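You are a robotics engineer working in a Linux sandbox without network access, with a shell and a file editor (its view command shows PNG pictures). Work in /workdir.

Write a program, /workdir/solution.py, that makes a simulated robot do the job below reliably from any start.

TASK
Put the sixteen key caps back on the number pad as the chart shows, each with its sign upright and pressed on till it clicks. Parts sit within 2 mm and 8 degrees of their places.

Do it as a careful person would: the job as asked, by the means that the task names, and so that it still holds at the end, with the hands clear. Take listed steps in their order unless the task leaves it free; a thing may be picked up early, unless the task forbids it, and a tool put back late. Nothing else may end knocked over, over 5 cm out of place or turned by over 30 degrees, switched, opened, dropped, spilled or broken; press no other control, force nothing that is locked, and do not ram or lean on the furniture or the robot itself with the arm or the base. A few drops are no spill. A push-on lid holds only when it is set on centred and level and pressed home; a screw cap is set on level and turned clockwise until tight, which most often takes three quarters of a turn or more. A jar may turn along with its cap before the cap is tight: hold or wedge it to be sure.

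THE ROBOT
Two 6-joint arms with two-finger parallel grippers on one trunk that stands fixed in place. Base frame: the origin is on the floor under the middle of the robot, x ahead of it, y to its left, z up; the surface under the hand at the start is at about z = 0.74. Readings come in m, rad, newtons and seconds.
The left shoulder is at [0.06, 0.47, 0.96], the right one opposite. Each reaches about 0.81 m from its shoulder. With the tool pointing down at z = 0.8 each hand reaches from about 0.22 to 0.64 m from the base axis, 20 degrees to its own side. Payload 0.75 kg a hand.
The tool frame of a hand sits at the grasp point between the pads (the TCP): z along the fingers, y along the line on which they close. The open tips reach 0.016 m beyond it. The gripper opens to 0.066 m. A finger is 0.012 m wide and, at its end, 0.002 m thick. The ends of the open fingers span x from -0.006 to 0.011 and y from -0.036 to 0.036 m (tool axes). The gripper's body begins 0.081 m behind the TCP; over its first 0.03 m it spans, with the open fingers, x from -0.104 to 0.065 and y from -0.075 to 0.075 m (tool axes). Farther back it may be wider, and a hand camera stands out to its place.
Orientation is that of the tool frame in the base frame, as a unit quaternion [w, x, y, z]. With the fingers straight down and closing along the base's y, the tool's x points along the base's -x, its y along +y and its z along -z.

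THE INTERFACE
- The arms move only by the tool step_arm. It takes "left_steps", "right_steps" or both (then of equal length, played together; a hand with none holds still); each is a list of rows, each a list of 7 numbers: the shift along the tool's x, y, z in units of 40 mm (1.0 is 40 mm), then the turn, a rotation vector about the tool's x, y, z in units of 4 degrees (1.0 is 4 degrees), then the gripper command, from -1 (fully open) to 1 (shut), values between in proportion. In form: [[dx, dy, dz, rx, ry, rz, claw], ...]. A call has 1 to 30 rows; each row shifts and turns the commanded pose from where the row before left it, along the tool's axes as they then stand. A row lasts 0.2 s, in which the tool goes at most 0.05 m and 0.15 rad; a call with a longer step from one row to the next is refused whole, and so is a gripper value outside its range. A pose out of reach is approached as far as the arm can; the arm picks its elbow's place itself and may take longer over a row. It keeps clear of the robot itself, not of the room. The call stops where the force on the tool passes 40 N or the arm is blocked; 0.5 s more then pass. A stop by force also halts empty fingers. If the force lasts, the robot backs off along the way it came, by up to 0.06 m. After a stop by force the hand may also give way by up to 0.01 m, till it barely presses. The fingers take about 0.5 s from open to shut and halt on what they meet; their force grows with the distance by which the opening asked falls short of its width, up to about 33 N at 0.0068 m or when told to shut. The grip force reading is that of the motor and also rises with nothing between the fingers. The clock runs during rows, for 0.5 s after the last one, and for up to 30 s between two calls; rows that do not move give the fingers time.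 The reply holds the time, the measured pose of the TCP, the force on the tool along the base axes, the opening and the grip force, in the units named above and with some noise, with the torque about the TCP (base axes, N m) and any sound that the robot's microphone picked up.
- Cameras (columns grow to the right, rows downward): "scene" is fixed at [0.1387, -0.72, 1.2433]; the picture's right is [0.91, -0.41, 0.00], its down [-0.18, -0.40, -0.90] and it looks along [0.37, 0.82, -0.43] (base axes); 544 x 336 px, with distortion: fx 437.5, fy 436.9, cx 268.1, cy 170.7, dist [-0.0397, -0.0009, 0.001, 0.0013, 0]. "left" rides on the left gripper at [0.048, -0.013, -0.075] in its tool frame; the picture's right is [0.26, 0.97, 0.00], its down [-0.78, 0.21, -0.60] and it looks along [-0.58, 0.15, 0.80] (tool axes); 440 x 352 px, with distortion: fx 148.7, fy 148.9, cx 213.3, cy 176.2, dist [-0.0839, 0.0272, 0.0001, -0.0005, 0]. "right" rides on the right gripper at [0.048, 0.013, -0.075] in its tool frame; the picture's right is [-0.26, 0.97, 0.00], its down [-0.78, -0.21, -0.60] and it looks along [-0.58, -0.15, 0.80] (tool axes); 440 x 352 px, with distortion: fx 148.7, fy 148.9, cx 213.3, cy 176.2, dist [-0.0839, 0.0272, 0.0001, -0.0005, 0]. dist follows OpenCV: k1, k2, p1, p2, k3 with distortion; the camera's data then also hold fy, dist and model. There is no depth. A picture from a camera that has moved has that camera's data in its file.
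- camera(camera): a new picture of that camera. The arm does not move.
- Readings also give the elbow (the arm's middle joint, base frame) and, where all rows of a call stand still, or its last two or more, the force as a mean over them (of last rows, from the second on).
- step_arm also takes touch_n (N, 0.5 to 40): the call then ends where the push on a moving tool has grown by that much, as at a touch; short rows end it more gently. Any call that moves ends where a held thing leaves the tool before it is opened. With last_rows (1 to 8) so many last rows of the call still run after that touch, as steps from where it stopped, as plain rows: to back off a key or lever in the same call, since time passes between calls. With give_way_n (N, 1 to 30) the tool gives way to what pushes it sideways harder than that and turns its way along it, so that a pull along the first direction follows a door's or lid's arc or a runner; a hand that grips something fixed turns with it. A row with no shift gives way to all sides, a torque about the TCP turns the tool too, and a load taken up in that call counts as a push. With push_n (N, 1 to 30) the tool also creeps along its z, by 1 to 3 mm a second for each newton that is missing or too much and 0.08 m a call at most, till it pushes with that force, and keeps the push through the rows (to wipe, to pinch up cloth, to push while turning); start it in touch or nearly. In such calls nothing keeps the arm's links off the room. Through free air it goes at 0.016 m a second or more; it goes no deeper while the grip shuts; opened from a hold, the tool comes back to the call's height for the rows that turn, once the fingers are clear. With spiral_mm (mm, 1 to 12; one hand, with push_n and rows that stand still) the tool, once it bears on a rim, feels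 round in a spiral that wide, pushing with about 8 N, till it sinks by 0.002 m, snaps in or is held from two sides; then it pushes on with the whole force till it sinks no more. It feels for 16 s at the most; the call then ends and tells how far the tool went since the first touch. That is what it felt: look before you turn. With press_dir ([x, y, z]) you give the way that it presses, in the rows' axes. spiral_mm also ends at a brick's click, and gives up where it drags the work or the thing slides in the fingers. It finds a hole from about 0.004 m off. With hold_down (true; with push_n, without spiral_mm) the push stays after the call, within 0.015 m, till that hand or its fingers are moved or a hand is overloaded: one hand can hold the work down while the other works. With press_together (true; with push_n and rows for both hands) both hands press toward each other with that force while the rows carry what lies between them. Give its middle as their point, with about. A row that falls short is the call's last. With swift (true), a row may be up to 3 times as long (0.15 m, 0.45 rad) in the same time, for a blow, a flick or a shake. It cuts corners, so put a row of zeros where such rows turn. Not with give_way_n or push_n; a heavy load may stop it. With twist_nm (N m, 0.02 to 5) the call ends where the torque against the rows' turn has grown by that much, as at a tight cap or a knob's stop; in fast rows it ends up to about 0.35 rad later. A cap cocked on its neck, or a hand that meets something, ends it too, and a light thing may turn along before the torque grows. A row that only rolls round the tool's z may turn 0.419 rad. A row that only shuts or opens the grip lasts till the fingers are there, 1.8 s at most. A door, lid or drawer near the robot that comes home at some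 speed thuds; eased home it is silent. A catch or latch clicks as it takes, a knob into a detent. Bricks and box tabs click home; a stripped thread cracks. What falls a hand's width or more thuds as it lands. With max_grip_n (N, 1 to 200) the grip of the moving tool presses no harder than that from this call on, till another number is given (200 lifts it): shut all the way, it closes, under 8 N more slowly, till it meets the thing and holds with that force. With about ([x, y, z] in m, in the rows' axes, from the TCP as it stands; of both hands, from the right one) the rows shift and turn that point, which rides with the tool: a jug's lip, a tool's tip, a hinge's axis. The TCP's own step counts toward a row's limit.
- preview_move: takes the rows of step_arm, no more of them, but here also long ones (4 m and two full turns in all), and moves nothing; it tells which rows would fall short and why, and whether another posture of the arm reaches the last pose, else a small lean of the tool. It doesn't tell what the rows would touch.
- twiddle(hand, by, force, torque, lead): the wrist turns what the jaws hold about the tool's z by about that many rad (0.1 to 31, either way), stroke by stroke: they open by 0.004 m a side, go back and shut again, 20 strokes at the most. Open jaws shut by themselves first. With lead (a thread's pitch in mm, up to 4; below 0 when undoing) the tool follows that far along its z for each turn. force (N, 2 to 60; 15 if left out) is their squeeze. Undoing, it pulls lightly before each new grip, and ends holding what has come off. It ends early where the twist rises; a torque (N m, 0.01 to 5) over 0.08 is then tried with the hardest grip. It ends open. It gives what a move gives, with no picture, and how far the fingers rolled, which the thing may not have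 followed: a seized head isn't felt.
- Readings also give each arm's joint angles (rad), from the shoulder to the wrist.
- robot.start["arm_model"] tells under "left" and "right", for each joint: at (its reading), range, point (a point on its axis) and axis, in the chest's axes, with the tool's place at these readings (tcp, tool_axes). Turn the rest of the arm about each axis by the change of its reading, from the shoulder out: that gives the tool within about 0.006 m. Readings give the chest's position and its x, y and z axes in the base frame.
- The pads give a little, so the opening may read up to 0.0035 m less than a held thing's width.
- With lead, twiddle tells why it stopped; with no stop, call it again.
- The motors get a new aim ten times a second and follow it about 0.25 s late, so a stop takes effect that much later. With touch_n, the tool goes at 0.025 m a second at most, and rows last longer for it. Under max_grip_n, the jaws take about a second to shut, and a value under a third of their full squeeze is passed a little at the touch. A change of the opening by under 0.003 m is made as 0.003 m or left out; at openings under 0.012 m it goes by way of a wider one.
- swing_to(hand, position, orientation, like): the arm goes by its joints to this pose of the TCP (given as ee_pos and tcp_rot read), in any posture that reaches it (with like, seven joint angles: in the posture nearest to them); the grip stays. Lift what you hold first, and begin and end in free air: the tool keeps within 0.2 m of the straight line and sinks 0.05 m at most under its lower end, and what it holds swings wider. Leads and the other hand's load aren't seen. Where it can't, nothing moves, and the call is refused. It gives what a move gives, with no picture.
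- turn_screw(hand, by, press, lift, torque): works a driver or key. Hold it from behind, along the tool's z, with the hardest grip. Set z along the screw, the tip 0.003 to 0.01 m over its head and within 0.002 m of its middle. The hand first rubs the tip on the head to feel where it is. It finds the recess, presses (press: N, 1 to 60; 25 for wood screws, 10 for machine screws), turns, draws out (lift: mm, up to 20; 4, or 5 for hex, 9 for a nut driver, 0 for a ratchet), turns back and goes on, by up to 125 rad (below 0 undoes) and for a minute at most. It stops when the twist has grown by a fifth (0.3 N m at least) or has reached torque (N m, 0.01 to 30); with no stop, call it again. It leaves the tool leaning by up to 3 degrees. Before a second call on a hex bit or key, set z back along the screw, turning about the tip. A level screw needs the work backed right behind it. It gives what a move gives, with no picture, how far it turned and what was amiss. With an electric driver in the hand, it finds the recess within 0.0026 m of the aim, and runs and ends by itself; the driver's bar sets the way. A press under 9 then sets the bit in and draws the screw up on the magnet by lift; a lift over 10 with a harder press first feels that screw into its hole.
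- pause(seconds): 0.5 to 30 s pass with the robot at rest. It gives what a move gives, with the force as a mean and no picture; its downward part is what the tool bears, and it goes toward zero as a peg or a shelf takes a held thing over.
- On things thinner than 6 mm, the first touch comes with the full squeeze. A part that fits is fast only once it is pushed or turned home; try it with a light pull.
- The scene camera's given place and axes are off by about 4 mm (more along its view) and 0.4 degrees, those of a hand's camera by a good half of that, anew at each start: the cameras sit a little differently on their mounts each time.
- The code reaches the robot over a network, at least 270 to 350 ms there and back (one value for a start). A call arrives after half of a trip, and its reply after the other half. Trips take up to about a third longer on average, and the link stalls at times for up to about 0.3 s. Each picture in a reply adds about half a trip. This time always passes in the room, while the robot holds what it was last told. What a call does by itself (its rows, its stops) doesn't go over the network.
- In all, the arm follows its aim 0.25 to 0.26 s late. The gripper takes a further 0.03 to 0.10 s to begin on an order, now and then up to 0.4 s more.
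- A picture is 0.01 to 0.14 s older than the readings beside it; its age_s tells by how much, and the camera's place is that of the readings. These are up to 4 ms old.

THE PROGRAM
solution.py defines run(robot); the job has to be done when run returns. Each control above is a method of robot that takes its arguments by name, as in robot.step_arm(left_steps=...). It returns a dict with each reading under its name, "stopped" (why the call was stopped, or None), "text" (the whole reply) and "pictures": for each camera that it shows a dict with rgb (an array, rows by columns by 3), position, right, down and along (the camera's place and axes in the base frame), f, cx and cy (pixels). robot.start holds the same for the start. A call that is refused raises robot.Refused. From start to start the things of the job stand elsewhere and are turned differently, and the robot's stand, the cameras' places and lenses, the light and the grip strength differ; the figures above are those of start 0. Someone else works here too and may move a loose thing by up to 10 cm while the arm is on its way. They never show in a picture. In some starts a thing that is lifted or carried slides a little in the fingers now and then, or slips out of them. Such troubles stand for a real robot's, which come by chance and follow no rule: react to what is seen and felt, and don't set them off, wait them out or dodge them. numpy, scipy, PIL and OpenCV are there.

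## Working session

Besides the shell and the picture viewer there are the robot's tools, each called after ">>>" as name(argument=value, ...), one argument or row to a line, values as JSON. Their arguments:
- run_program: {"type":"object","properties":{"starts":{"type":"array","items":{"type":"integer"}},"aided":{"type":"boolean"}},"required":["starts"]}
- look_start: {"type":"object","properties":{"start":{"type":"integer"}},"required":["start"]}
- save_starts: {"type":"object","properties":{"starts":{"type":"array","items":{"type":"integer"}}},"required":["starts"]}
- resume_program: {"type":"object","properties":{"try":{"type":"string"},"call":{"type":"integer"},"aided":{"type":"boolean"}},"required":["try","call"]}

Start 0 reads:
time: 0.0
left_ee_pos: [0.3421, 0.0885, 0.9975]
left_tcp_rot: [-0.006, 0.002, 1.0, 0.01]
left_contact_force: [0.0, 0.8, 0.4]
left_moment: [0.01, 0.0, 0.0]
left_opening: 0.0661
left_grasp_force: 0.0
left_joint angles: [0.934, 0.431, 0.0, 1.175, 0.0, 1.56, 0.93]
left_elbow: [0.167, 0.3258, 1.2081]
right_ee_pos: [0.3036, -0.1811, 1.0671]
right_tcp_rot: [-0.007, -0.002, 1.0, -0.008]
right_contact_force: [-0.2, -0.1, 0.2]
right_moment: [0.03, 0.01, 0.0]
right_opening: 0.0661
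right_grasp_force: 0.1
right_joint angles: [0.869, 0.077, 0.0, 1.454, 0.002, 1.632, 0.864]
right_elbow: [0.1129, -0.407, 1.2549]
chest position: [-0.0002, 0.0001, 0.9601]
chest axes: [[1.0, 0.0, 0.0], [0.0, 1.0, 0.0], [0.0, 0.0, 1.0]]
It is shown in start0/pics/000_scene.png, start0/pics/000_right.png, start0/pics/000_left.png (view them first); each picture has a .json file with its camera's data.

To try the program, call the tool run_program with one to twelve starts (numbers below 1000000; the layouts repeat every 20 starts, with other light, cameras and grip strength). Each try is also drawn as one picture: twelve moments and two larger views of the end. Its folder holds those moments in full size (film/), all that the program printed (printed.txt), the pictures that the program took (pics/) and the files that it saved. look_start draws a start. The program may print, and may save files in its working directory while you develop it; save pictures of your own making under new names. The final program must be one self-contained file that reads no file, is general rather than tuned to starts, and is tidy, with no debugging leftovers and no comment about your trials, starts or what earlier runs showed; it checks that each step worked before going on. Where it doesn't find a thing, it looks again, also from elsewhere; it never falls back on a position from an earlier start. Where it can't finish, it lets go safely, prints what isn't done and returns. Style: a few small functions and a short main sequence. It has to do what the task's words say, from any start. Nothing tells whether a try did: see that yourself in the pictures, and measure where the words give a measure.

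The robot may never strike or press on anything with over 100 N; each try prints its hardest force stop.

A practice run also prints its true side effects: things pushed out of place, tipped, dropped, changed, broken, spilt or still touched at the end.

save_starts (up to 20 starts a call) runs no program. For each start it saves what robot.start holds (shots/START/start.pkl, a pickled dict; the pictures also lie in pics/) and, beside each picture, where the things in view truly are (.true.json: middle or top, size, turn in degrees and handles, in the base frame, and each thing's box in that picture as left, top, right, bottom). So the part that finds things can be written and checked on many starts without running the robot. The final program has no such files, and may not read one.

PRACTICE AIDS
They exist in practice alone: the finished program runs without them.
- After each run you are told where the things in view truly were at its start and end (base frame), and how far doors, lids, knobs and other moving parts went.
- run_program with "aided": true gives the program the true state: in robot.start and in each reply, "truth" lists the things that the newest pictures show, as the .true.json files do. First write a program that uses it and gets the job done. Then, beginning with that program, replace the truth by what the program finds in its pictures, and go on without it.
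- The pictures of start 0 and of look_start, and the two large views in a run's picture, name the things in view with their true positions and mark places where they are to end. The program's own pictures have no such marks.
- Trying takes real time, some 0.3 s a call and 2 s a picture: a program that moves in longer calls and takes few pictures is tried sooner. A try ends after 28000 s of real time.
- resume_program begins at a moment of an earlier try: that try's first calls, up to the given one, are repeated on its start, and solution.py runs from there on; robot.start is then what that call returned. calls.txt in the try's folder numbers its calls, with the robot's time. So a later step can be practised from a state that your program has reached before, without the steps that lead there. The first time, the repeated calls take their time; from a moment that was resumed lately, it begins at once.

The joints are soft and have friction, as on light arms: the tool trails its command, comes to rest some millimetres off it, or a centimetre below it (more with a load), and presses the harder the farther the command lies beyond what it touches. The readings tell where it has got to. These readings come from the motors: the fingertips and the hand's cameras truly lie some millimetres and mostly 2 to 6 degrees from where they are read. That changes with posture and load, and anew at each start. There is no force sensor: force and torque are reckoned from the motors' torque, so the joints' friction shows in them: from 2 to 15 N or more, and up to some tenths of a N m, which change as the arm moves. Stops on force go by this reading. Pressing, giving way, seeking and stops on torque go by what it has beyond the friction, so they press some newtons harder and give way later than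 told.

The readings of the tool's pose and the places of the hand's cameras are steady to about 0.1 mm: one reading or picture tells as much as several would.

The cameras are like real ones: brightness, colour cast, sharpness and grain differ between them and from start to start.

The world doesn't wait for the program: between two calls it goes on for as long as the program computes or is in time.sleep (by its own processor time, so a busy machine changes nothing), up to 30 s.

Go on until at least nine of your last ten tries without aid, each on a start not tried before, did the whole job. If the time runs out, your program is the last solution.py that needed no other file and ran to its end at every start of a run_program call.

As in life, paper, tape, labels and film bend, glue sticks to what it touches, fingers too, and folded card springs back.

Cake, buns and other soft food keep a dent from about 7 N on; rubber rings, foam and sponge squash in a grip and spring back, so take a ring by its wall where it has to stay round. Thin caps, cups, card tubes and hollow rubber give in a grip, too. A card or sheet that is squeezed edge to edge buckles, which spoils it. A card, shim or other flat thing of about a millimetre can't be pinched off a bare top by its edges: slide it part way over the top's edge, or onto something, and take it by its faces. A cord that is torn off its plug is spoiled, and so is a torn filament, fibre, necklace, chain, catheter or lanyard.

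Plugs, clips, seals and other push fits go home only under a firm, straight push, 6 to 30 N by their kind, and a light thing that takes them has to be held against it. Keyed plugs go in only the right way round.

```bash
cd /workdir; ls -laR . | head -50; cat start0/pics/*.json; nproc; free -g; python3 -c "import sys; print(sys.version)"; pip list 2>/dev/null
```

```text
.:
total 16
drwxr-xr-x  4 agent agent 4096 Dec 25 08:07 .
drwxr-xr-x 22 root  root  4096 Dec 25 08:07 ..
drwxr-xr-x  2 agent agent 4096 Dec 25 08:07 pics
drwxr-xr-x  3 agent agent 4096 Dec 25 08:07 start0

./pics:
total 8
drwxr-xr-x 2 agent agent 4096 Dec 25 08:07 .
drwxr-xr-x 4 agent agent 4096 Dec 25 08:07 ..

./start0:
total 12
drwxr-xr-x 3 agent agent 4096 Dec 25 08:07 .
drwxr-xr-x 4 agent agent 4096 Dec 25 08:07 ..
drwxr-xr-x 2 agent agent 4096 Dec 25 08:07 pics

./start0/pics:
total 720
drwxr-xr-x 2 agent agent   4096 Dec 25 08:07 .
drwxr-xr-x 3 agent agent   4096 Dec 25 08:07 ..
-rw-r--r-- 1 agent agent    275 Jan  1  1970 000_left.json
-rw-r--r-- 1 agent agent 254465 Jan  1  1970 000_left.png
-rw-r--r-- 1 agent agent    279 Jan  1  1970 000_right.json
-rw-r--r-- 1 agent agent 190628 Jan  1  1970 000_right.png
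-rw-r--r-- 1 agent agent    275 Jan  1  1970 000_scene.json
-rw-r--r-- 1 agent agent 265574 Jan  1  1970 000_scene.png
{"position": [0.2957, 0.0749, 1.0732], "right": [-0.2548, 0.9667, 0.0234], "down": [0.7842, 0.1924, 0.59], "along": [0.5658, 0.1687, -0.8071], "f": 148.7, "cx": 213.3, "cy": 176.2, "fy": 148.9, "dist": [-0.0839, 0.0272, 0.0001, -0.0005, 0], "model": "radial", "age_s": 0.033}{"position": [0.2563, -0.1669, 1.1422], "right": [0.2502, 0.968, -0.0172], "down": [0.7855, -0.1925, 0.5882], "along": [0.5661, -0.1606, -0.8086], "f": 148.7, "cx": 213.3, "cy": 176.2, "fy": 148.9, "dist": [-0.0839, 0.0272, 0.0001, -0.0005, 0], "model": "radial", "age_s": 0.042}{"position": [0.1387, -0.72, 1.2433], "right": [0.9135, -0.4069, 0.0], "down": [-0.1768, -0.3969, -0.9007], "along": [0.3665, 0.8228, -0.4345], "f": 437.5, "cx": 268.1, "cy": 170.7, "fy": 436.9, "dist": [-0.0397, -0.0009, 0.001, 0.0013, 0], "model": "radial", "age_s": 0.088}2
               total        used        free      shared  buff/cache   available
Mem:               3           0           3           0           0           3
Swap:              0           0           0
3.13.15 (main, Aug  5 2026, 12:25:43) [GCC 15.3.0]
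```

View /workdir/start0/pics/000_scene.png

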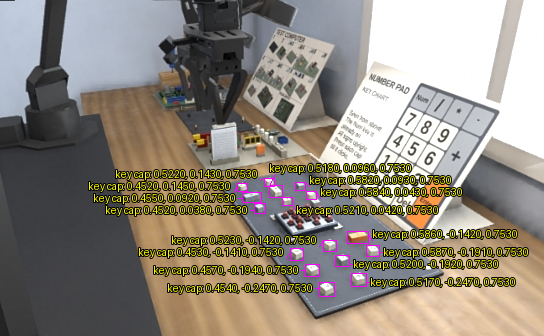

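View /workdir/start0/pics/000_right.png

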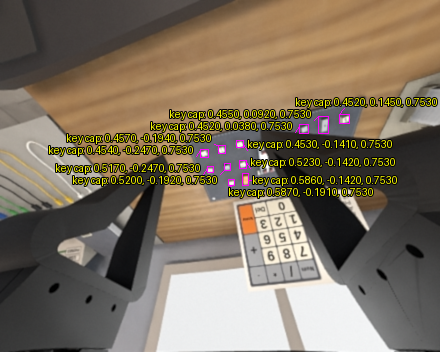

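View /workdir/start0/pics/000_left.png

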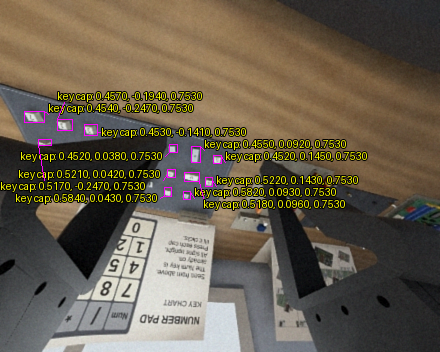

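>>> save_starts(
  starts=[0,1,2,3,4,5,6,7,8,9,10,11,12,13,14,15,16,17,18,19],
)

```text
shots/0: start.pkl, pics/000_scene.true.json, pics/000_right.true.json, pics/000_left.true.json
shots/1: start.pkl, pics/000_scene.true.json, pics/000_right.true.json, pics/000_left.true.json
shots/2: start.pkl, pics/000_scene.true.json, pics/000_right.true.json, pics/000_left.true.json
shots/3: start.pkl, pics/000_scene.true.json, pics/000_right.true.json, pics/000_left.true.json
shots/4: start.pkl, pics/000_scene.true.json, pics/000_right.true.json, pics/000_left.true.json
shots/5: start.pkl, pics/000_scene.true.json, pics/000_right.true.json, pics/000_left.true.json
shots/6: start.pkl, pics/000_scene.true.json, pics/000_right.true.json, pics/000_left.true.json
shots/7: start.pkl, pics/000_scene.true.json, pics/000_right.true.json, pics/000_left.true.json
shots/8: start.pkl, pics/000_scene.true.json, pics/000_right.true.json, pics/000_left.true.json
shots/9: start.pkl, pics/000_scene.true.json, pics/000_right.true.json, pics/000_left.true.json
shots/10: start.pkl, pics/000_scene.true.json, pics/000_right.true.json, pics/000_left.true.json
shots/11: start.pkl, pics/000_scene.true.json, pics/000_right.true.json, pics/000_left.true.json
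shots/12: start.pkl, pics/000_scene.true.json, pics/000_right.true.json, pics/000_left.true.json
shots/13: start.pkl, pics/000_scene.true.json, pics/000_right.true.json, pics/000_left.true.json
shots/14: start.pkl, pics/000_scene.true.json, pics/000_right.true.json, pics/000_left.true.json
shots/15: start.pkl, pics/000_scene.true.json, pics/000_right.true.json, pics/000_left.true.json
shots/16: start.pkl, pics/000_scene.true.json, pics/000_right.true.json, pics/000_left.true.json
shots/17: start.pkl, pics/000_scene.true.json, pics/000_right.true.json, pics/000_left.true.json
shots/18: start.pkl, pics/000_scene.true.json, pics/000_right.true.json, pics/000_left.true.json
shots/19: start.pkl, pics/000_scene.true.json, pics/000_right.true.json, pics/000_left.true.json
```

```bash
cd /workdir; ls -R shots | head -40; python3 -c "
import numpy, scipy, cv2, PIL
print(numpy.__version__, scipy.__version__, cv2.__version__, PIL.__version__)
import pkgutil
print([m.name for m in pkgutil.iter_modules() if not m.name.startswith('_')])
"; which gcc g++ cc; fc-list | head
```

```text
shots:
0
1
10
11
12
13
14
15
16
17
18
19
2
3
4
5
6
7
8
9

shots/0:
pics
start.pkl

shots/0/pics:
000_left.json
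000_left.png
000_left.true.json
000_right.json
000_right.png
000_right.true.json
000_scene.json
000_scene.png
000_scene.true.json

shots/1:
pics
start.pkl
2.3.5 1.16.1 4.12.0 12.3.0
['cv2', 'robot_link', 'abc', 'antigravity', 'argparse', 'ast', 'asyncio', 'base64', 'bdb', 'bisect', 'bz2', 'cProfile', 'calendar', 'cmd', 'code', 'codecs', 'codeop', 'collections', 'colorsys', 'compileall', 'concurrent', 'configparser', 'contextlib', 'contextvars', 'copy', 'copyreg', 'csv', 'ctypes', 'curses', 'dataclasses', 'datetime', 'dbm', 'decimal', 'difflib', 'dis', 'doctest', 'email', 'encodings', 'ensurepip', 'enum', 'filecmp', 'fileinput', 'fnmatch', 'fractions', 'ftplib', 'functools', 'genericpath', 'getopt', 'getpass', 'gettext', 'glob', 'graphlib', 'gzip', 'hashlib', 'heapq', 'hmac', 'html', 'http', 'idlelib', 'imaplib', 'importlib', 'inspect', 'io', 'ipaddress', 'json', 'keyword', 'linecache', 'locale', 'logging', 'lzma', 'mailbox', 'mimetypes', 'modulefinder', 'multiprocessing', 'netrc', 'ntpath', 'nturl2path', 'numbers', 'opcode', 'operator', 'optparse', 'os', 'pathlib', 'pdb', 'pickle', 'pickletools', 'pkgutil', 'platform', 'plistlib', 'poplib', 'posixpath', 'pprint', 'profile', 'pstats', 'pty', 'py_compile', 'pyclbr', 'pydoc', 'pydoc_data', 'queue', 'quopri', 'random', 're', 'reprlib', 'rlcompleter', 'runpy', 'sched', 'secrets', 'selectors', 'shelve', 'shlex', 'shutil', 'signal', 'site', 'smtplib', 'socket', 'socketserver', 'sqlite3', 'sre_compile', 'sre_constants', 'sre_parse', 'ssl', 'stat', 'statistics', 'string', 'stringprep', 'struct', 'subprocess', 'symtable', 'sysconfig', 'tabnanny', 'tarfile', 'tempfile', 'test', 'textwrap', 'this', 'threading', 'timeit', 'tkinter', 'token', 'tokenize', 'tomllib', 'trace', 'traceback', 'tracemalloc', 'tty', 'turtle', 'turtledemo', 'types',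 'typing', 'unittest', 'urllib', 'uuid', 'venv', 'warnings', 'wave', 'weakref', 'webbrowser', 'wsgiref', 'xml', 'xmlrpc', 'zipapp', 'zipfile', 'zipimport', 'zoneinfo', 'array', 'binascii', 'cmath', 'fcntl', 'grp', 'math', 'mmap', 'pyexpat', 'readline', 'resource', 'select', 'syslog', 'termios', 'unicodedata', 'xxlimited', 'xxlimited_35', 'xxsubtype', 'zlib', 'OpenGL', 'PIL', 'absl', 'etils', 'fsspec', 'glfw', 'importlib_resources', 'mujoco', 'numpy', 'scipy', 'typing_extensions', 'zipp']which: no gcc in (/usr/local/sbin:/usr/local/bin:/usr/sbin:/usr/bin:/sbin:/bin)
which: no g++ in (/usr/local/sbin:/usr/local/bin:/usr/sbin:/usr/bin:/sbin:/bin)
which: no cc in (/usr/local/sbin:/usr/local/bin:/usr/sbin:/usr/bin:/sbin:/bin)
bash: fc-list: command not found
```

```bash
cd /workdir; python3 -c "
import pickle, numpy as np
s=pickle.load(open('shots/0/start.pkl','rb'))
for k,v in s.items():
    if k=='pictures':
        for c,p in v.items():
            print(c,{a:(b.shape if hasattr(b,'shape') and b.size>10 else b) for a,b in p.items()})
    else: print(k, repr(v))
"; cat shots/0/pics/000_scene.true.json
```

```text
stopped None
text 'time: 0.0\nleft_ee_pos: [0.3421, 0.0885, 0.9975]\nleft_tcp_rot: [-0.006, 0.002, 1.0, 0.01]\nleft_contact_force: [0.0, 0.8, 0.4]\nleft_moment: [0.01, 0.0, 0.0]\nleft_opening: 0.0661\nleft_grasp_force: 0.0\nleft_joint angles: [0.934, 0.431, 0.0, 1.175, 0.0, 1.56, 0.93]\nleft_elbow: [0.167, 0.3258, 1.2081]\nright_ee_pos: [0.3036, -0.1811, 1.0671]\nright_tcp_rot: [-0.007, -0.002, 1.0, -0.008]\nright_contact_force: [-0.2, -0.1, 0.2]\nright_moment: [0.03, 0.01, 0.0]\nright_opening: 0.0661\nright_grasp_force: 0.1\nright_joint angles: [0.869, 0.077, 0.0, 1.454, 0.002, 1.632, 0.864]\nright_elbow: [0.1129, -0.407, 1.2549]\nchest position: [-0.0002, 0.0001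, 0.9601]\nchest axes: [[1.0, 0.0, 0.0], [0.0, 1.0, 0.0], [0.0, 0.0, 1.0]]'
time 0.0
left_ee_pos [0.3421, 0.0885, 0.9975]
left_tcp_rot [-0.006, 0.002, 1.0, 0.01]
left_contact_force [0.0, 0.8, 0.4]
left_moment [0.01, 0.0, 0.0]
left_opening 0.0661
left_grasp_force 0.0
left_joint angles [0.934, 0.431, 0.0, 1.175, 0.0, 1.56, 0.93]
left_elbow [0.167, 0.3258, 1.2081]
right_ee_pos [0.3036, -0.1811, 1.0671]
right_tcp_rot [-0.007, -0.002, 1.0, -0.008]
right_contact_force [-0.2, -0.1, 0.2]
right_moment [0.03, 0.01, 0.0]
right_opening 0.0661
right_grasp_force 0.1
right_joint angles [0.869, 0.077, 0.0, 1.454, 0.002, 1.632, 0.864]
right_elbow [0.1129, -0.407, 1.2549]
chest position [-0.0002, 0.0001, 0.9601]
chest axes [[1.0, 0.0, 0.0], [0.0, 1.0, 0.0], [0.0, 0.0, 1.0]]
scene {'position': array([ 0.1387, -0.72  ,  1.2433]), 'right': array([ 0.9135, -0.4069,  0.    ]), 'down': array([-0.1768, -0.3969, -0.9007]), 'along': array([ 0.3665,  0.8228, -0.4345]), 'f': 437.5, 'cx': 268.1, 'cy': 170.7, 'fy': 436.9, 'dist': array([-0.0397, -0.0009,  0.001 ,  0.0013,  0.    ]), 'model': 'radial', 'age_s': 0.088, 'rgb': (336, 544, 3)}
right {'position': array([ 0.2563, -0.1669,  1.1422]), 'right': array([ 0.2502,  0.968 , -0.0172]), 'down': array([ 0.7855, -0.1925,  0.5882]), 'along': array([ 0.5661, -0.1606, -0.8086]), 'f': 148.7, 'cx': 213.3, 'cy': 176.2, 'fy': 148.9, 'dist': array([-0.0839,  0.0272,  0.0001, -0.0005,  0.    ]), 'model': 'radial', 'age_s': 0.042, 'rgb': (352, 440, 3)}
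left {'position': array([0.2957, 0.0749, 1.0732]), 'right': array([-0.2548,  0.9667,  0.0234]), 'down': array([0.7842, 0.1924, 0.59  ]), 'along': array([ 0.5658,  0.1687, -0.8071]), 'f': 148.7, 'cx': 213.3, 'cy': 176.2, 'fy': 148.9, 'dist': array([-0.0839,  0.0272,  0.0001, -0.0005,  0.    ]), 'model': 'radial', 'age_s': 0.033, 'rgb': (352, 440, 3)}
arm_model {'left': {'at': [0.93393, 0.43092, 0.0, 1.17461, -0.00035, 1.55945, 0.93026], 'range': [[-3.05433, 3.05433], [-1.81514, 1.22173], [0.0, 0.0], [0.03491, 3.10669], [-3.05433, 3.05433], [-1.8326, 2.19911], [-3.05433, 3.05433]], 'point': [[0.06, 0.47, -0.048], [0.06, 0.47, 0.0], [0.06, 0.47, 0.0], [0.1667, 0.3258, 0.2477], [0.2856, 0.1651, 0.2407], [0.345, 0.0847, 0.2372], [0.3436, 0.0867, 0.1325]], 'axis': [[0.0, 0.0, -1.0], [0.8039, 0.5947, 0.0], [0.0, 0.0, 0.0], [0.8039, 0.5947, 0.0], [-0.5944, 0.8035, 0.0348], [0.8039, 0.5947, 0.0003], [0.0137, -0.0191, 0.9997]], 'slides': [False, False, False, False, False, False, False], 'tcp': [0.3423, 0.0885, 0.0376], 'tool_axes': [[-0.9999, 0.0027, 0.013], [0.003, 0.9998, 0.0191], [-0.0129, 0.0191, -0.9997]]}, 'right': {'at': [0.86952, 0.0761, 0.0, 1.45386, 0.00105, 1.63241, 0.86481], 'range': [[-3.05433, 3.05433], [-1.81514, 1.22173], [0.0, 0.0], [0.03491, 3.10669], [-3.05433, 3.05433], [-1.8326, 2.19911], [-3.05433, 3.05433]], 'point': [[0.06, -0.47, -0.048], [0.06, -0.47, 0.0], [0.06, -0.47, 0.0], [0.113, -0.4072, 0.2946], [0.242, -0.2545, 0.3027], [0.3065, -0.1782, 0.3068], [0.305, -0.1798, 0.2021]], 'axis': [[0.0, 0.0, 1.0], [-0.764, 0.6452, 0.0], [0.0, 0.0, 0.0], [-0.764, 0.6452, 0.0], [0.6447, 0.7633, 0.0407], [-0.764, 0.6452, 0.0011], [-0.0143, -0.0152, -0.9998]], 'slides': [False, False, False, False, False, False, False], 'tcp': [0.3037, -0.1812, 0.1071], 'tool_axes':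 [[-0.9999, -0.0038, 0.0135], [-0.004, 0.9999, -0.0152], [-0.0135, -0.0152, -0.9998]]}}
{"time_s": 0.0, "things": [{"name": "key cap", "centre": [0.582, 0.093, 0.753], "size": [0.018, 0.018, 0.01], "yaw": -94.0, "tilt": 0, "foot_top_z": [0.748, 0.758], "box": [295, 182, 305, 190]}, {"name": "key cap", "centre": [0.52, -0.192, 0.753], "size": [0.018, 0.018, 0.01], "yaw": -85.0, "tilt": 0, "foot_top_z": [0.748, 0.758], "box": [335, 255, 349, 266]}, {"name": "key cap", "centre": [0.452, 0.038, 0.753], "size": [0.018, 0.018, 0.01], "yaw": -77.0, "tilt": 0, "foot_top_z": [0.748, 0.758], "box": [254, 203, 265, 213]}, {"name": "key cap", "centre": [0.455, 0.092, 0.753], "size": [0.018, 0.037, 0.01], "yaw": -85.0, "tilt": 0, "foot_top_z": [0.748, 0.758], "box": [242, 192, 261, 202]}, {"name": "key cap", "centre": [0.454, -0.247, 0.753], "size": [0.018, 0.018, 0.01], "yaw": -81.0, "tilt": 0, "foot_top_z": [0.748, 0.758], "box": [319, 282, 334, 296]}, {"name": "key cap", "centre": [0.522, 0.143, 0.753], "size": [0.018, 0.018, 0.01], "yaw": -85.0, "tilt": 0, "foot_top_z": [0.748, 0.758], "box": [264, 178, 274, 186]}, {"name": "key cap", "centre": [0.521, 0.042, 0.753], "size": [0.018, 0.018, 0.01], "yaw": -93.0, "tilt": 0, "foot_top_z": [0.748, 0.758], "box": [282, 197, 292, 205]}, {"name": "key cap", "centre": [0.587, -0.191, 0.753], "size": [0.018, 0.018, 0.01], "yaw": -100.0, "tilt": 0, "foot_top_z": [0.748, 0.758], "box": [366, 245, 379, 256]}, {"name": "key cap", "centre": [0.452, 0.145, 0.753], "size": [0.018, 0.018, 0.01], "yaw": -79.0, "tilt": 0, "foot_top_z": [0.748, 0.758], "box": [237, 183, 247, 191]}, {"name": "key cap", "centre": [0.517, -0.247, 0.753], "size": [0.018, 0.018, 0.01], "yaw": -94.0, "tilt": 0, "foot_top_z": [0.748, 0.758], "box": [351, 273, 366, 286]}, {"name":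 "key cap", "centre": [0.457, -0.194, 0.753], "size": [0.018, 0.018, 0.01], "yaw": -86.0, "tilt": 0, "foot_top_z": [0.748, 0.758], "box": [305, 264, 319, 276]}, {"name": "key cap", "centre": [0.523, -0.142, 0.753], "size": [0.018, 0.018, 0.01], "yaw": -79.0, "tilt": 0, "foot_top_z": [0.748, 0.758], "box": [323, 240, 336, 251]}, {"name": "key cap", "centre": [0.453, -0.141, 0.753], "size": [0.018, 0.018, 0.01], "yaw": -80.0, "tilt": 0, "foot_top_z": [0.748, 0.758], "box": [290, 248, 303, 260]}, {"name": "key cap", "centre": [0.518, 0.096, 0.753], "size": [0.037, 0.018, 0.01], "yaw": -90.0, "tilt": 0, "foot_top_z": [0.748, 0.758], "box": [269, 185, 282, 197]}, {"name": "key cap", "centre": [0.584, 0.043, 0.753], "size": [0.018, 0.018, 0.01], "yaw": -91.0, "tilt": 0, "foot_top_z": [0.748, 0.758], "box": [306, 191, 316, 199]}, {"name": "key cap", "centre": [0.586, -0.142, 0.753], "size": [0.018, 0.037, 0.01], "yaw": -96.0, "tilt": 0, "foot_top_z": [0.748, 0.758], "box": [347, 231, 368, 243]}]}
```

```bash
cd /workdir; mkdir -p my; python3 -c "
import cv2, numpy as np
ims=[cv2.imread(f'shots/{i}/pics/000_scene.png') for i in range(20)]
print([im.shape for im in ims])
for k in range(2):
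    rows=[np.hstack([cv2.resize(im,(544,336)) for im in ims[k*10+r*3:k*10+r*3+3]]) for r in range(3)]
    cv2.imwrite(f'my/scenes{k}.png',np.vstack(rows))
cv2.imwrite('my/s0big.png',cv2.resize(ims[0][40:330,200:544],None,fx=4,fy=4,interpolation=cv2.INTER_CUBIC))
"
```

```text
[(336, 544, 3), (336, 544, 3), (336, 544, 3), (336, 544, 3), (336, 544, 3), (336, 544, 3), (336, 544, 3), (336, 544, 3), (336, 544, 3), (336, 544, 3), (336, 544, 3), (336, 544, 3), (336, 544, 3), (336, 544, 3), (336, 544, 3), (336, 544, 3), (336, 544, 3), (336, 544, 3), (336, 544, 3), (336, 544, 3)]
```

View /workdir/my/s0big.png

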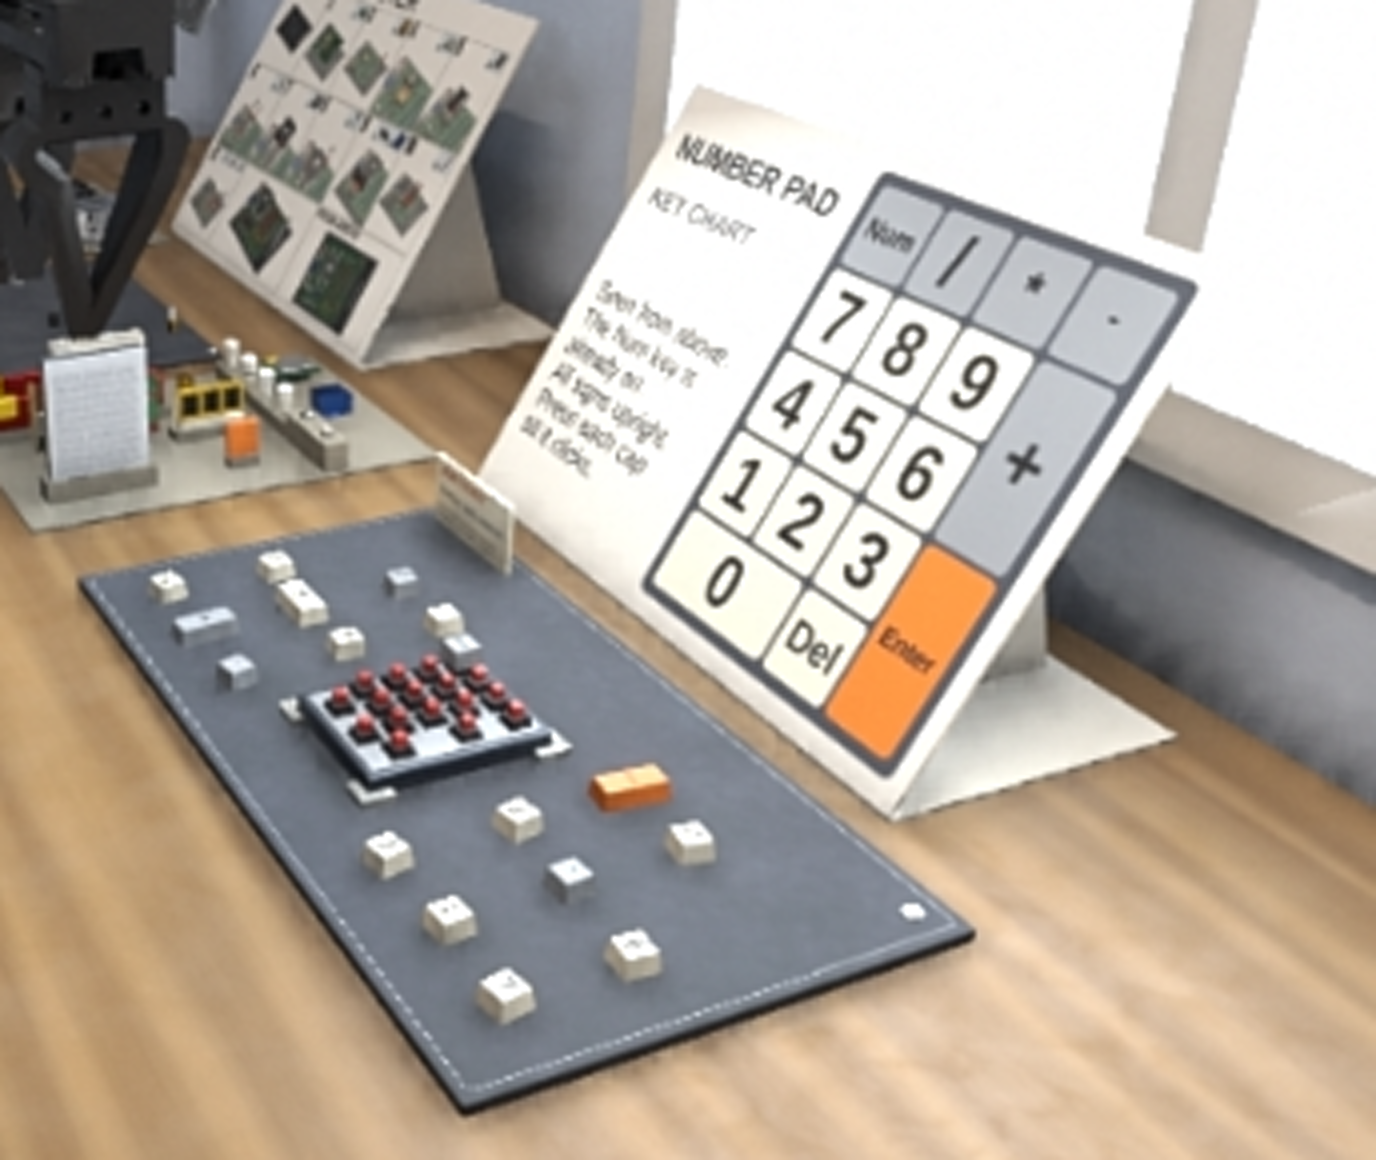

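View /workdir/my/scenes0.png

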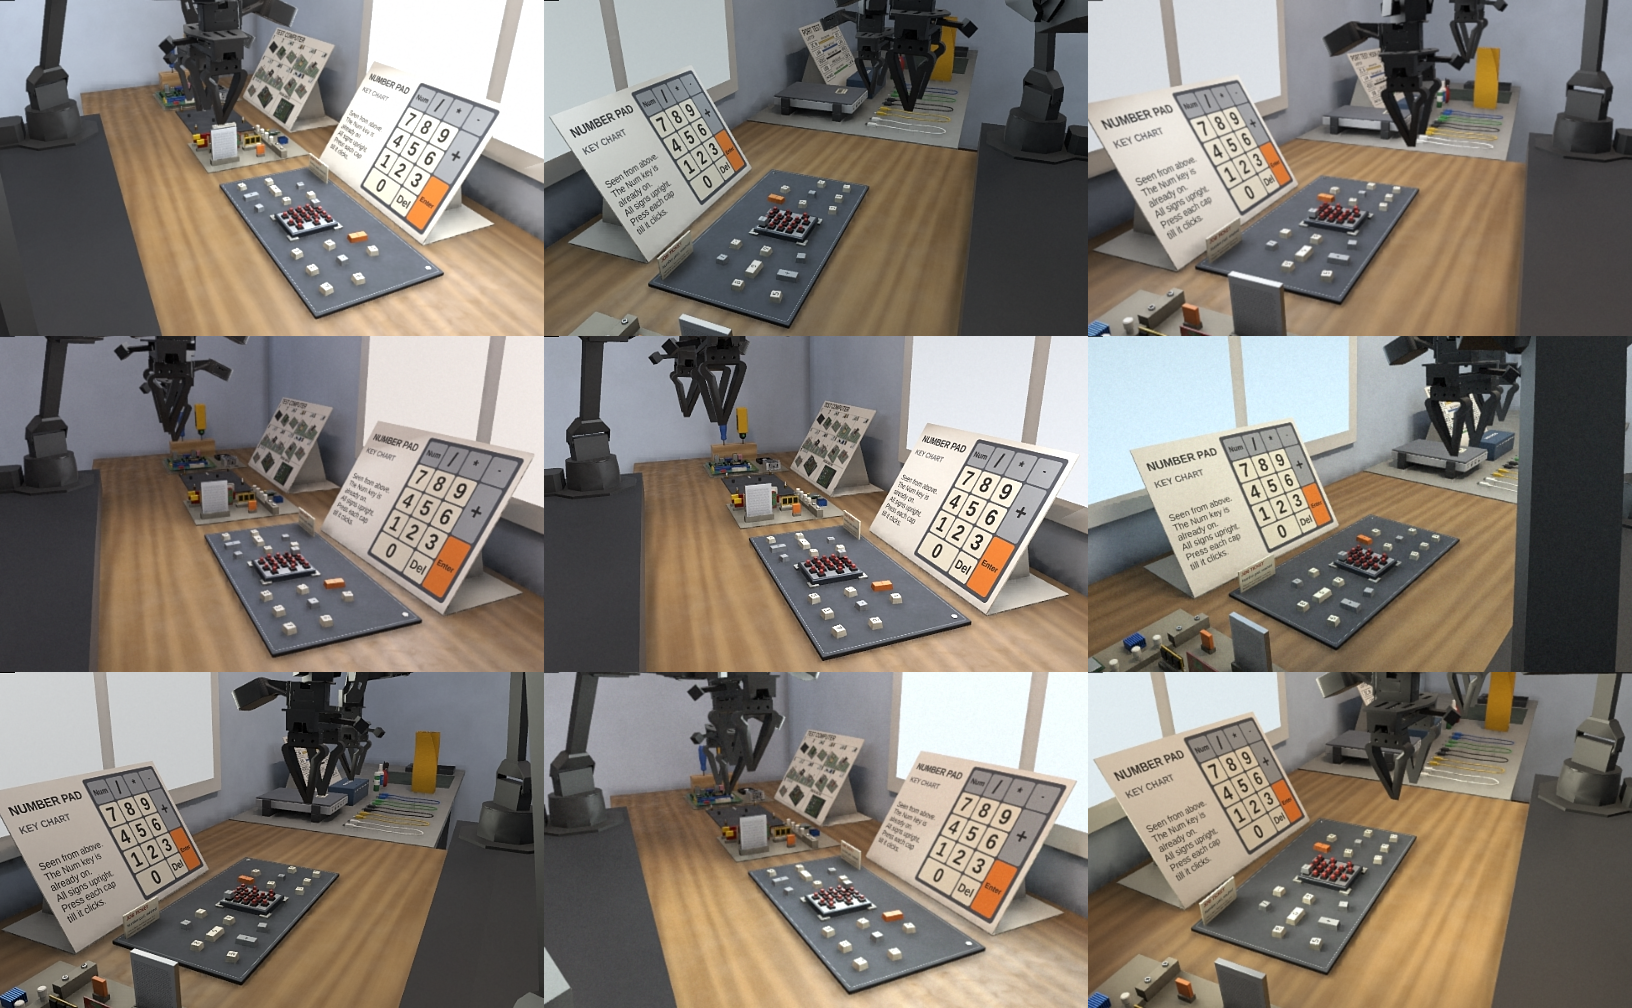

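View /workdir/my/scenes1.png

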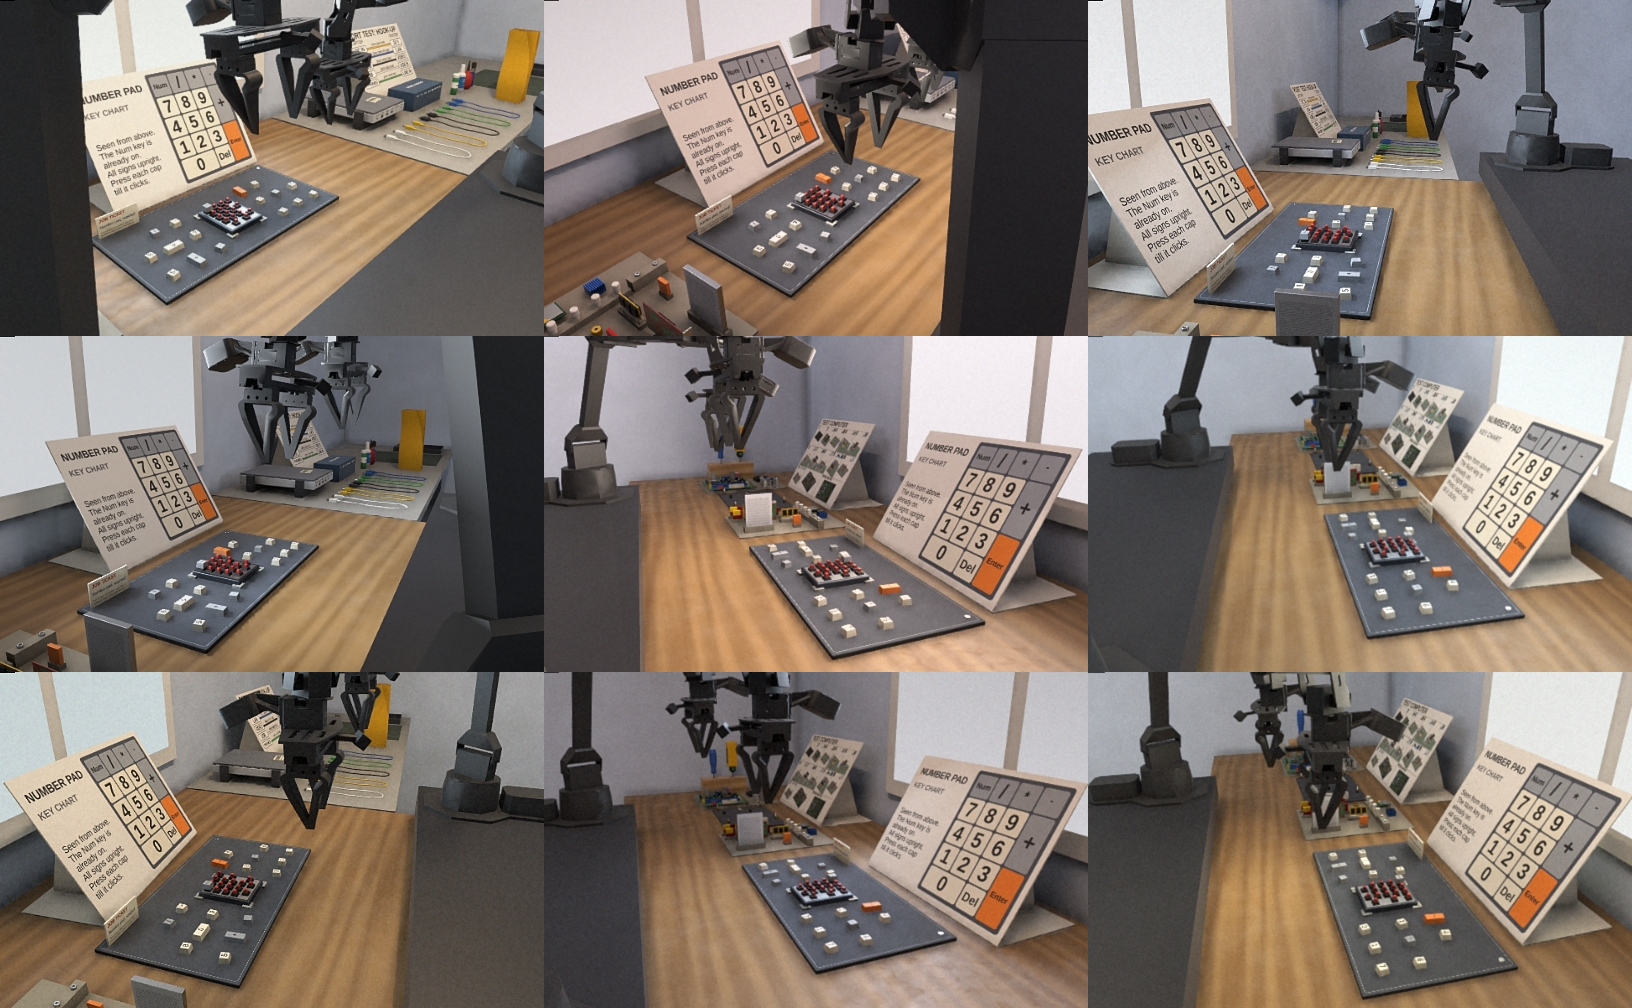

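```bash
cd /workdir; python3 -c "
import json, pickle, numpy as np
for i in range(20):
    t=json.load(open(f'shots/{i}/pics/000_scene.true.json'))['things']
    s=pickle.load(open(f'shots/{i}/start.pkl','rb'))
    print(i,len(t), set(x['name'] for x in t), s['left_ee_pos'], s['right_ee_pos'], s['chest position'], s['pictures']['left']['f'], s['pictures']['left']['rgb'].shape, s['pictures']['scene']['position'])
    print('   ',' '.join('(%d,%d,%d|%d)'%(x['centre'][0]*1000,x['centre'][1]*1000,x['centre'][2]*1000,x['yaw']) for x in t))
"
```

```text
0 16 {'key cap'} [0.3421, 0.0885, 0.9975] [0.3036, -0.1811, 1.0671] [-0.0002, 0.0001, 0.9601] 148.7 (352, 440, 3) [ 0.1387 -0.72    1.2433]
    (582,93,753|-94) (520,-192,753|-85) (452,38,753|-77) (455,92,753|-85) (454,-247,753|-81) (522,143,753|-85) (521,42,753|-93) (587,-191,753|-100) (452,145,753|-79) (517,-247,753|-94) (457,-194,753|-86) (523,-142,753|-79) (453,-141,753|-80) (518,96,753|-90) (584,43,753|-91) (586,-142,753|-96)
1 16 {'key cap'} [0.2789, 0.0778, 1.085] [0.4008, -0.2328, 1.0149] [-0.0001, -0.0001, 0.9598] 148.7 (352, 440, 3) [0.2034 0.6322 1.2317]
    (582,93,753|-94) (520,-192,753|-85) (452,38,753|-77) (455,92,753|-85) (454,-247,753|-81) (522,143,753|-85) (521,42,753|-93) (587,-191,753|-100) (452,145,753|-79) (517,-247,753|-94) (457,-194,753|-86) (523,-142,753|-79) (453,-141,753|-80) (518,96,753|-90) (584,43,753|-91) (586,-142,753|-96)
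2 16 {'key cap'} [0.3303, 0.1258, 0.9932] [0.3066, -0.1763, 1.0741] [0.0, -0.0001, 0.96] 148.7 (352, 440, 3) [0.1988 0.6759 1.1261]
    (582,93,753|-94) (520,-192,753|-85) (452,38,753|-77) (455,92,753|-85) (454,-247,753|-81) (522,143,753|-85) (521,42,753|-93) (587,-191,753|-100) (452,145,753|-79) (517,-247,753|-94) (457,-194,753|-86) (523,-142,753|-79) (453,-141,753|-80) (518,96,753|-90) (584,43,753|-91) (586,-142,753|-96)
3 16 {'key cap'} [0.3408, 0.0919, 1.0162] [0.3087, -0.1732, 1.0748] [0.0002, -0.0001, 0.9599] 148.7 (352, 440, 3) [ 0.2319 -0.776   1.1473]
    (582,93,753|-94) (520,-192,753|-85) (452,38,753|-77) (455,92,753|-85) (454,-246,753|-81) (522,143,753|-85) (521,42,753|-93) (587,-191,753|-100) (452,145,753|-79) (517,-247,753|-94) (457,-194,753|-86) (523,-142,753|-79) (453,-141,753|-80) (517,96,753|-90) (584,43,753|-91) (586,-142,753|-96)
4 16 {'key cap'} [0.2818, 0.0675, 1.0691] [0.3014, -0.1847, 1.0857] [0.0001, 0.0001, 0.9601] 148.7 (352, 440, 3) [ 0.2175 -0.7688  1.1377]
    (582,93,753|-94) (520,-192,753|-85) (452,38,753|-77) (455,92,753|-85) (454,-247,753|-81) (522,143,753|-85) (521,42,753|-93) (587,-191,753|-100) (452,145,753|-79) (517,-247,753|-94) (457,-194,753|-86) (523,-142,753|-79) (453,-141,753|-80) (518,96,753|-90) (584,43,753|-91) (586,-142,753|-96)
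5 16 {'key cap'} [0.2808, 0.0698, 1.0721] [0.3471, -0.2326, 1.0556] [0.0, -0.0, 0.9598] 148.7 (352, 440, 3) [0.0672 0.6169 1.2022]
    (582,93,753|-94) (520,-192,753|-85) (452,38,753|-77) (455,92,753|-85) (454,-246,753|-81) (522,143,753|-85) (521,42,753|-93) (587,-191,753|-100) (452,145,753|-79) (517,-247,753|-94) (457,-194,753|-86) (523,-142,753|-79) (453,-141,753|-80) (517,96,753|-90) (584,43,753|-91) (586,-142,753|-96)
6 16 {'key cap'} [0.3301, 0.1257, 1.0375] [0.3845, -0.2634, 1.0033] [0.0001, -0.0, 0.9601] 148.7 (352, 440, 3) [0.1338 0.67   1.1465]
    (582,93,753|-94) (520,-192,753|-85) (452,38,753|-77) (455,92,753|-85) (454,-247,753|-81) (522,143,753|-85) (521,42,753|-93) (587,-191,753|-100) (452,145,753|-79) (517,-247,753|-94) (457,-194,753|-86) (523,-142,753|-79) (453,-141,753|-80) (518,96,753|-90) (584,43,753|-91) (586,-142,753|-96)
7 16 {'key cap'} [0.3434, 0.0802, 0.9875] [0.313, -0.1641, 1.0674] [-0.0001, 0.0001, 0.9599] 148.7 (352, 440, 3) [ 0.1499 -0.732   1.1471]
    (582,93,753|-94) (520,-192,753|-85) (452,38,753|-77) (455,92,753|-85) (454,-246,753|-81) (522,143,753|-85) (521,42,753|-93) (587,-191,753|-100) (452,145,753|-79) (517,-247,753|-94) (457,-194,753|-86) (523,-142,753|-79) (453,-141,753|-80) (517,96,753|-90) (584,43,753|-91) (586,-142,753|-96)
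8 16 {'key cap'} [0.3385, 0.1011, 1.0325] [0.3087, -0.1728, 1.0856] [-0.0, -0.0001, 0.96] 148.7 (352, 440, 3) [0.1848 0.6108 1.224 ]
    (582,93,753|-94) (520,-192,753|-85) (452,38,753|-77) (455,92,753|-85) (454,-247,753|-81) (522,143,753|-85) (521,42,753|-93) (587,-191,753|-100) (452,145,753|-79) (517,-247,753|-94) (457,-194,753|-86) (523,-142,753|-79) (453,-141,753|-80) (518,96,753|-90) (584,43,753|-91) (586,-142,753|-96)
9 16 {'key cap'} [0.2789, 0.0765, 1.0654] [0.3038, -0.1817, 1.0673] [-0.0, -0.0, 0.9601] 148.7 (352, 440, 3) [0.2563 0.6959 1.1397]
    (582,93,753|-94) (520,-192,753|-85) (452,38,753|-77) (455,92,753|-85) (454,-247,753|-81) (522,143,753|-85) (521,42,753|-93) (587,-191,753|-100) (452,145,753|-79) (517,-247,753|-94) (457,-194,753|-86) (523,-142,753|-79) (453,-141,753|-80) (518,96,753|-90) (584,43,753|-91) (586,-142,753|-96)
10 16 {'key cap'} [0.2675, 0.1121, 1.0712] [0.3676, -0.1971, 0.9809] [0.0001, 0.0, 0.9601] 148.7 (352, 440, 3) [-0.0671  0.4758  1.2287]
    (582,93,753|-94) (520,-192,753|-85) (452,38,753|-77) (455,92,753|-85) (454,-247,753|-81) (522,143,753|-85) (521,42,753|-93) (587,-191,753|-100) (452,145,753|-79) (517,-247,753|-94) (457,-194,753|-86) (523,-142,753|-79) (453,-141,753|-80) (518,96,753|-90) (584,43,753|-91) (586,-142,753|-96)
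11 16 {'key cap'} [0.3262, 0.1368, 1.0172] [0.376, -0.1809, 1.0027] [-0.0001, -0.0, 0.9599] 148.7 (352, 440, 3) [0.0666 0.5776 1.2562]
    (582,93,753|-94) (520,-192,753|-85) (452,38,753|-77) (455,92,753|-85) (454,-247,753|-81) (522,143,753|-85) (521,42,753|-93) (587,-191,753|-100) (452,145,753|-79) (517,-247,753|-94) (457,-194,753|-86) (523,-142,753|-79) (453,-141,753|-80) (518,96,753|-90) (584,43,753|-91) (586,-142,753|-96)
12 16 {'key cap'} [0.3348, 0.1124, 0.9995] [0.323, -0.1441, 1.0492] [0.0001, -0.0001, 0.9599] 148.7 (352, 440, 3) [0.3482 0.717  1.0779]
    (582,93,753|-94) (520,-192,753|-85) (452,38,753|-77) (455,92,753|-85) (454,-247,753|-81) (522,143,753|-85) (521,42,753|-93) (587,-191,753|-100) (452,145,753|-79) (517,-247,753|-94) (457,-194,753|-86) (523,-142,753|-79) (453,-141,753|-80) (518,96,753|-90) (584,43,753|-91) (586,-142,753|-96)
13 16 {'key cap'} [0.3336, 0.1166, 1.0296] [0.319, -0.1525, 1.0547] [0.0001, 0.0, 0.9599] 148.7 (352, 440, 3) [0.0944 0.6435 1.1084]
    (582,93,753|-94) (520,-192,753|-85) (452,38,753|-77) (455,92,753|-85) (454,-247,753|-81) (522,143,753|-85) (521,42,753|-93) (587,-191,753|-100) (452,145,753|-79) (517,-247,753|-94) (457,-194,753|-86) (523,-142,753|-79) (453,-141,753|-80) (518,96,753|-90) (584,43,753|-91) (586,-142,753|-96)
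14 16 {'key cap'} [0.3377, 0.1025, 0.9973] [0.3201, -0.149, 1.029] [0.0001, 0.0001, 0.9601] 148.7 (352, 440, 3) [ 0.1938 -0.7646  1.0845]
    (582,93,753|-94) (520,-192,753|-85) (452,38,753|-77) (455,92,753|-85) (454,-247,753|-81) (522,143,753|-85) (521,42,753|-93) (587,-191,753|-100) (452,145,753|-79) (517,-247,753|-94) (457,-194,753|-86) (523,-142,753|-79) (453,-141,753|-80) (518,96,753|-90) (584,43,753|-91) (586,-142,753|-96)
15 16 {'key cap'} [0.404, 0.1024, 0.9574] [0.3797, -0.173, 0.9951] [-0.0, -0.0, 0.9601] 148.7 (352, 440, 3) [ 0.2889 -0.797   1.1637]
    (582,93,753|-94) (520,-192,753|-85) (452,38,753|-77) (455,92,753|-85) (454,-247,753|-81) (522,143,753|-85) (521,42,753|-93) (587,-191,753|-100) (452,145,753|-79) (517,-247,753|-94) (457,-194,753|-86) (523,-142,753|-79) (453,-141,753|-80) (518,96,753|-90) (584,43,753|-91) (586,-142,753|-96)
16 16 {'key cap'} [0.3245, 0.1416, 1.0248] [0.311, -0.1692, 1.072] [0.0, -0.0001, 0.9599] 148.7 (352, 440, 3) [0.2208 0.6419 1.2221]
    (582,93,753|-94) (520,-192,753|-85) (452,38,753|-77) (455,92,753|-85) (454,-247,753|-81) (522,143,753|-85) (521,42,753|-93) (587,-191,753|-100) (452,145,753|-79) (517,-247,753|-94) (457,-194,753|-86) (523,-142,753|-79) (453,-141,753|-80) (518,96,753|-90) (584,43,753|-91) (586,-142,753|-96)
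17 16 {'key cap'} [0.325, 0.1391, 1.04] [0.3698, -0.1934, 1.0076] [0.0001, -0.0, 0.96] 148.7 (352, 440, 3) [ 0.2015 -0.8053  1.1226]
    (582,93,753|-94) (520,-192,753|-85) (452,38,753|-77) (455,92,753|-85) (454,-247,753|-81) (522,143,753|-85) (521,42,753|-93) (587,-191,753|-100) (452,145,753|-79) (517,-247,753|-94) (457,-194,753|-86) (523,-142,753|-79) (453,-141,753|-80) (518,96,753|-90) (584,43,753|-91) (586,-142,753|-96)
18 16 {'key cap'} [0.3284, 0.1311, 1.0093] [0.3768, -0.179, 1.0057] [0.0002, 0.0001, 0.9599] 148.7 (352, 440, 3) [ 0.2896 -0.7514  1.2344]
    (582,93,753|-94) (520,-192,753|-85) (452,38,753|-77) (455,92,753|-85) (454,-246,753|-81) (522,143,753|-85) (521,42,753|-93) (587,-191,753|-100) (452,145,753|-79) (517,-247,753|-94) (457,-194,753|-86) (523,-142,753|-79) (453,-141,753|-80) (517,96,753|-90) (584,43,753|-91) (586,-142,753|-96)
19 16 {'key cap'} [0.2804, 0.072, 1.0846] [0.4292, -0.2917, 1.0191] [0.0002, 0.0002, 0.9598] 148.7 (352, 440, 3) [0.104  0.5878 1.1781]
    (582,93,753|-94) (520,-192,753|-85) (452,38,753|-77) (455,92,753|-85) (454,-247,753|-81) (522,143,753|-85) (521,42,753|-93) (587,-191,753|-100) (452,145,753|-79) (517,-247,753|-94) (457,-194,753|-86) (523,-142,753|-79) (453,-141,753|-80) (518,96,753|-90) (584,43,753|-91) (586,-142,753|-96)
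```

>>> look_start(
  start=1,
)

```text
time: 0.0
left_ee_pos: [0.2789, 0.0778, 1.085]
left_tcp_rot: [-0.006, 0.002, 1.0, 0.01]
left_contact_force: [0.3, 0.3, 0.3]
left_moment: [0.04, 0.02, -0.01]
left_opening: 0.0659
left_grasp_force: 0.1
left_joint angles: [1.061, 0.358, 0.0, 0.997, 0.002, 1.81, 1.058]
left_elbow: [0.138, 0.3302, 1.2202]
right_ee_pos: [0.4008, -0.2328, 1.0149]
right_tcp_rot: [-0.009, -0.002, 1.0, -0.006]
right_contact_force: [-0.2, -0.5, 0.2]
right_moment: [0.01, 0.01, -0.01]
right_opening: 0.0659
right_grasp_force: 0.1
right_joint angles: [0.607, 0.209, 0.0, 1.449, 0.0, 1.506, 0.604]
right_elbow: [0.1588, -0.4008, 1.241]
chest position: [-0.0001, -0.0001, 0.9598]
chest axes: [[1.0, 0.0, 0.0], [0.0, 1.0, 0.0], [0.0, 0.0, 1.0]]
pictures: runs/002_start1/pics/000_scene.png, runs/002_start1/pics/000_right.png, runs/002_start1/pics/000_left.png
```

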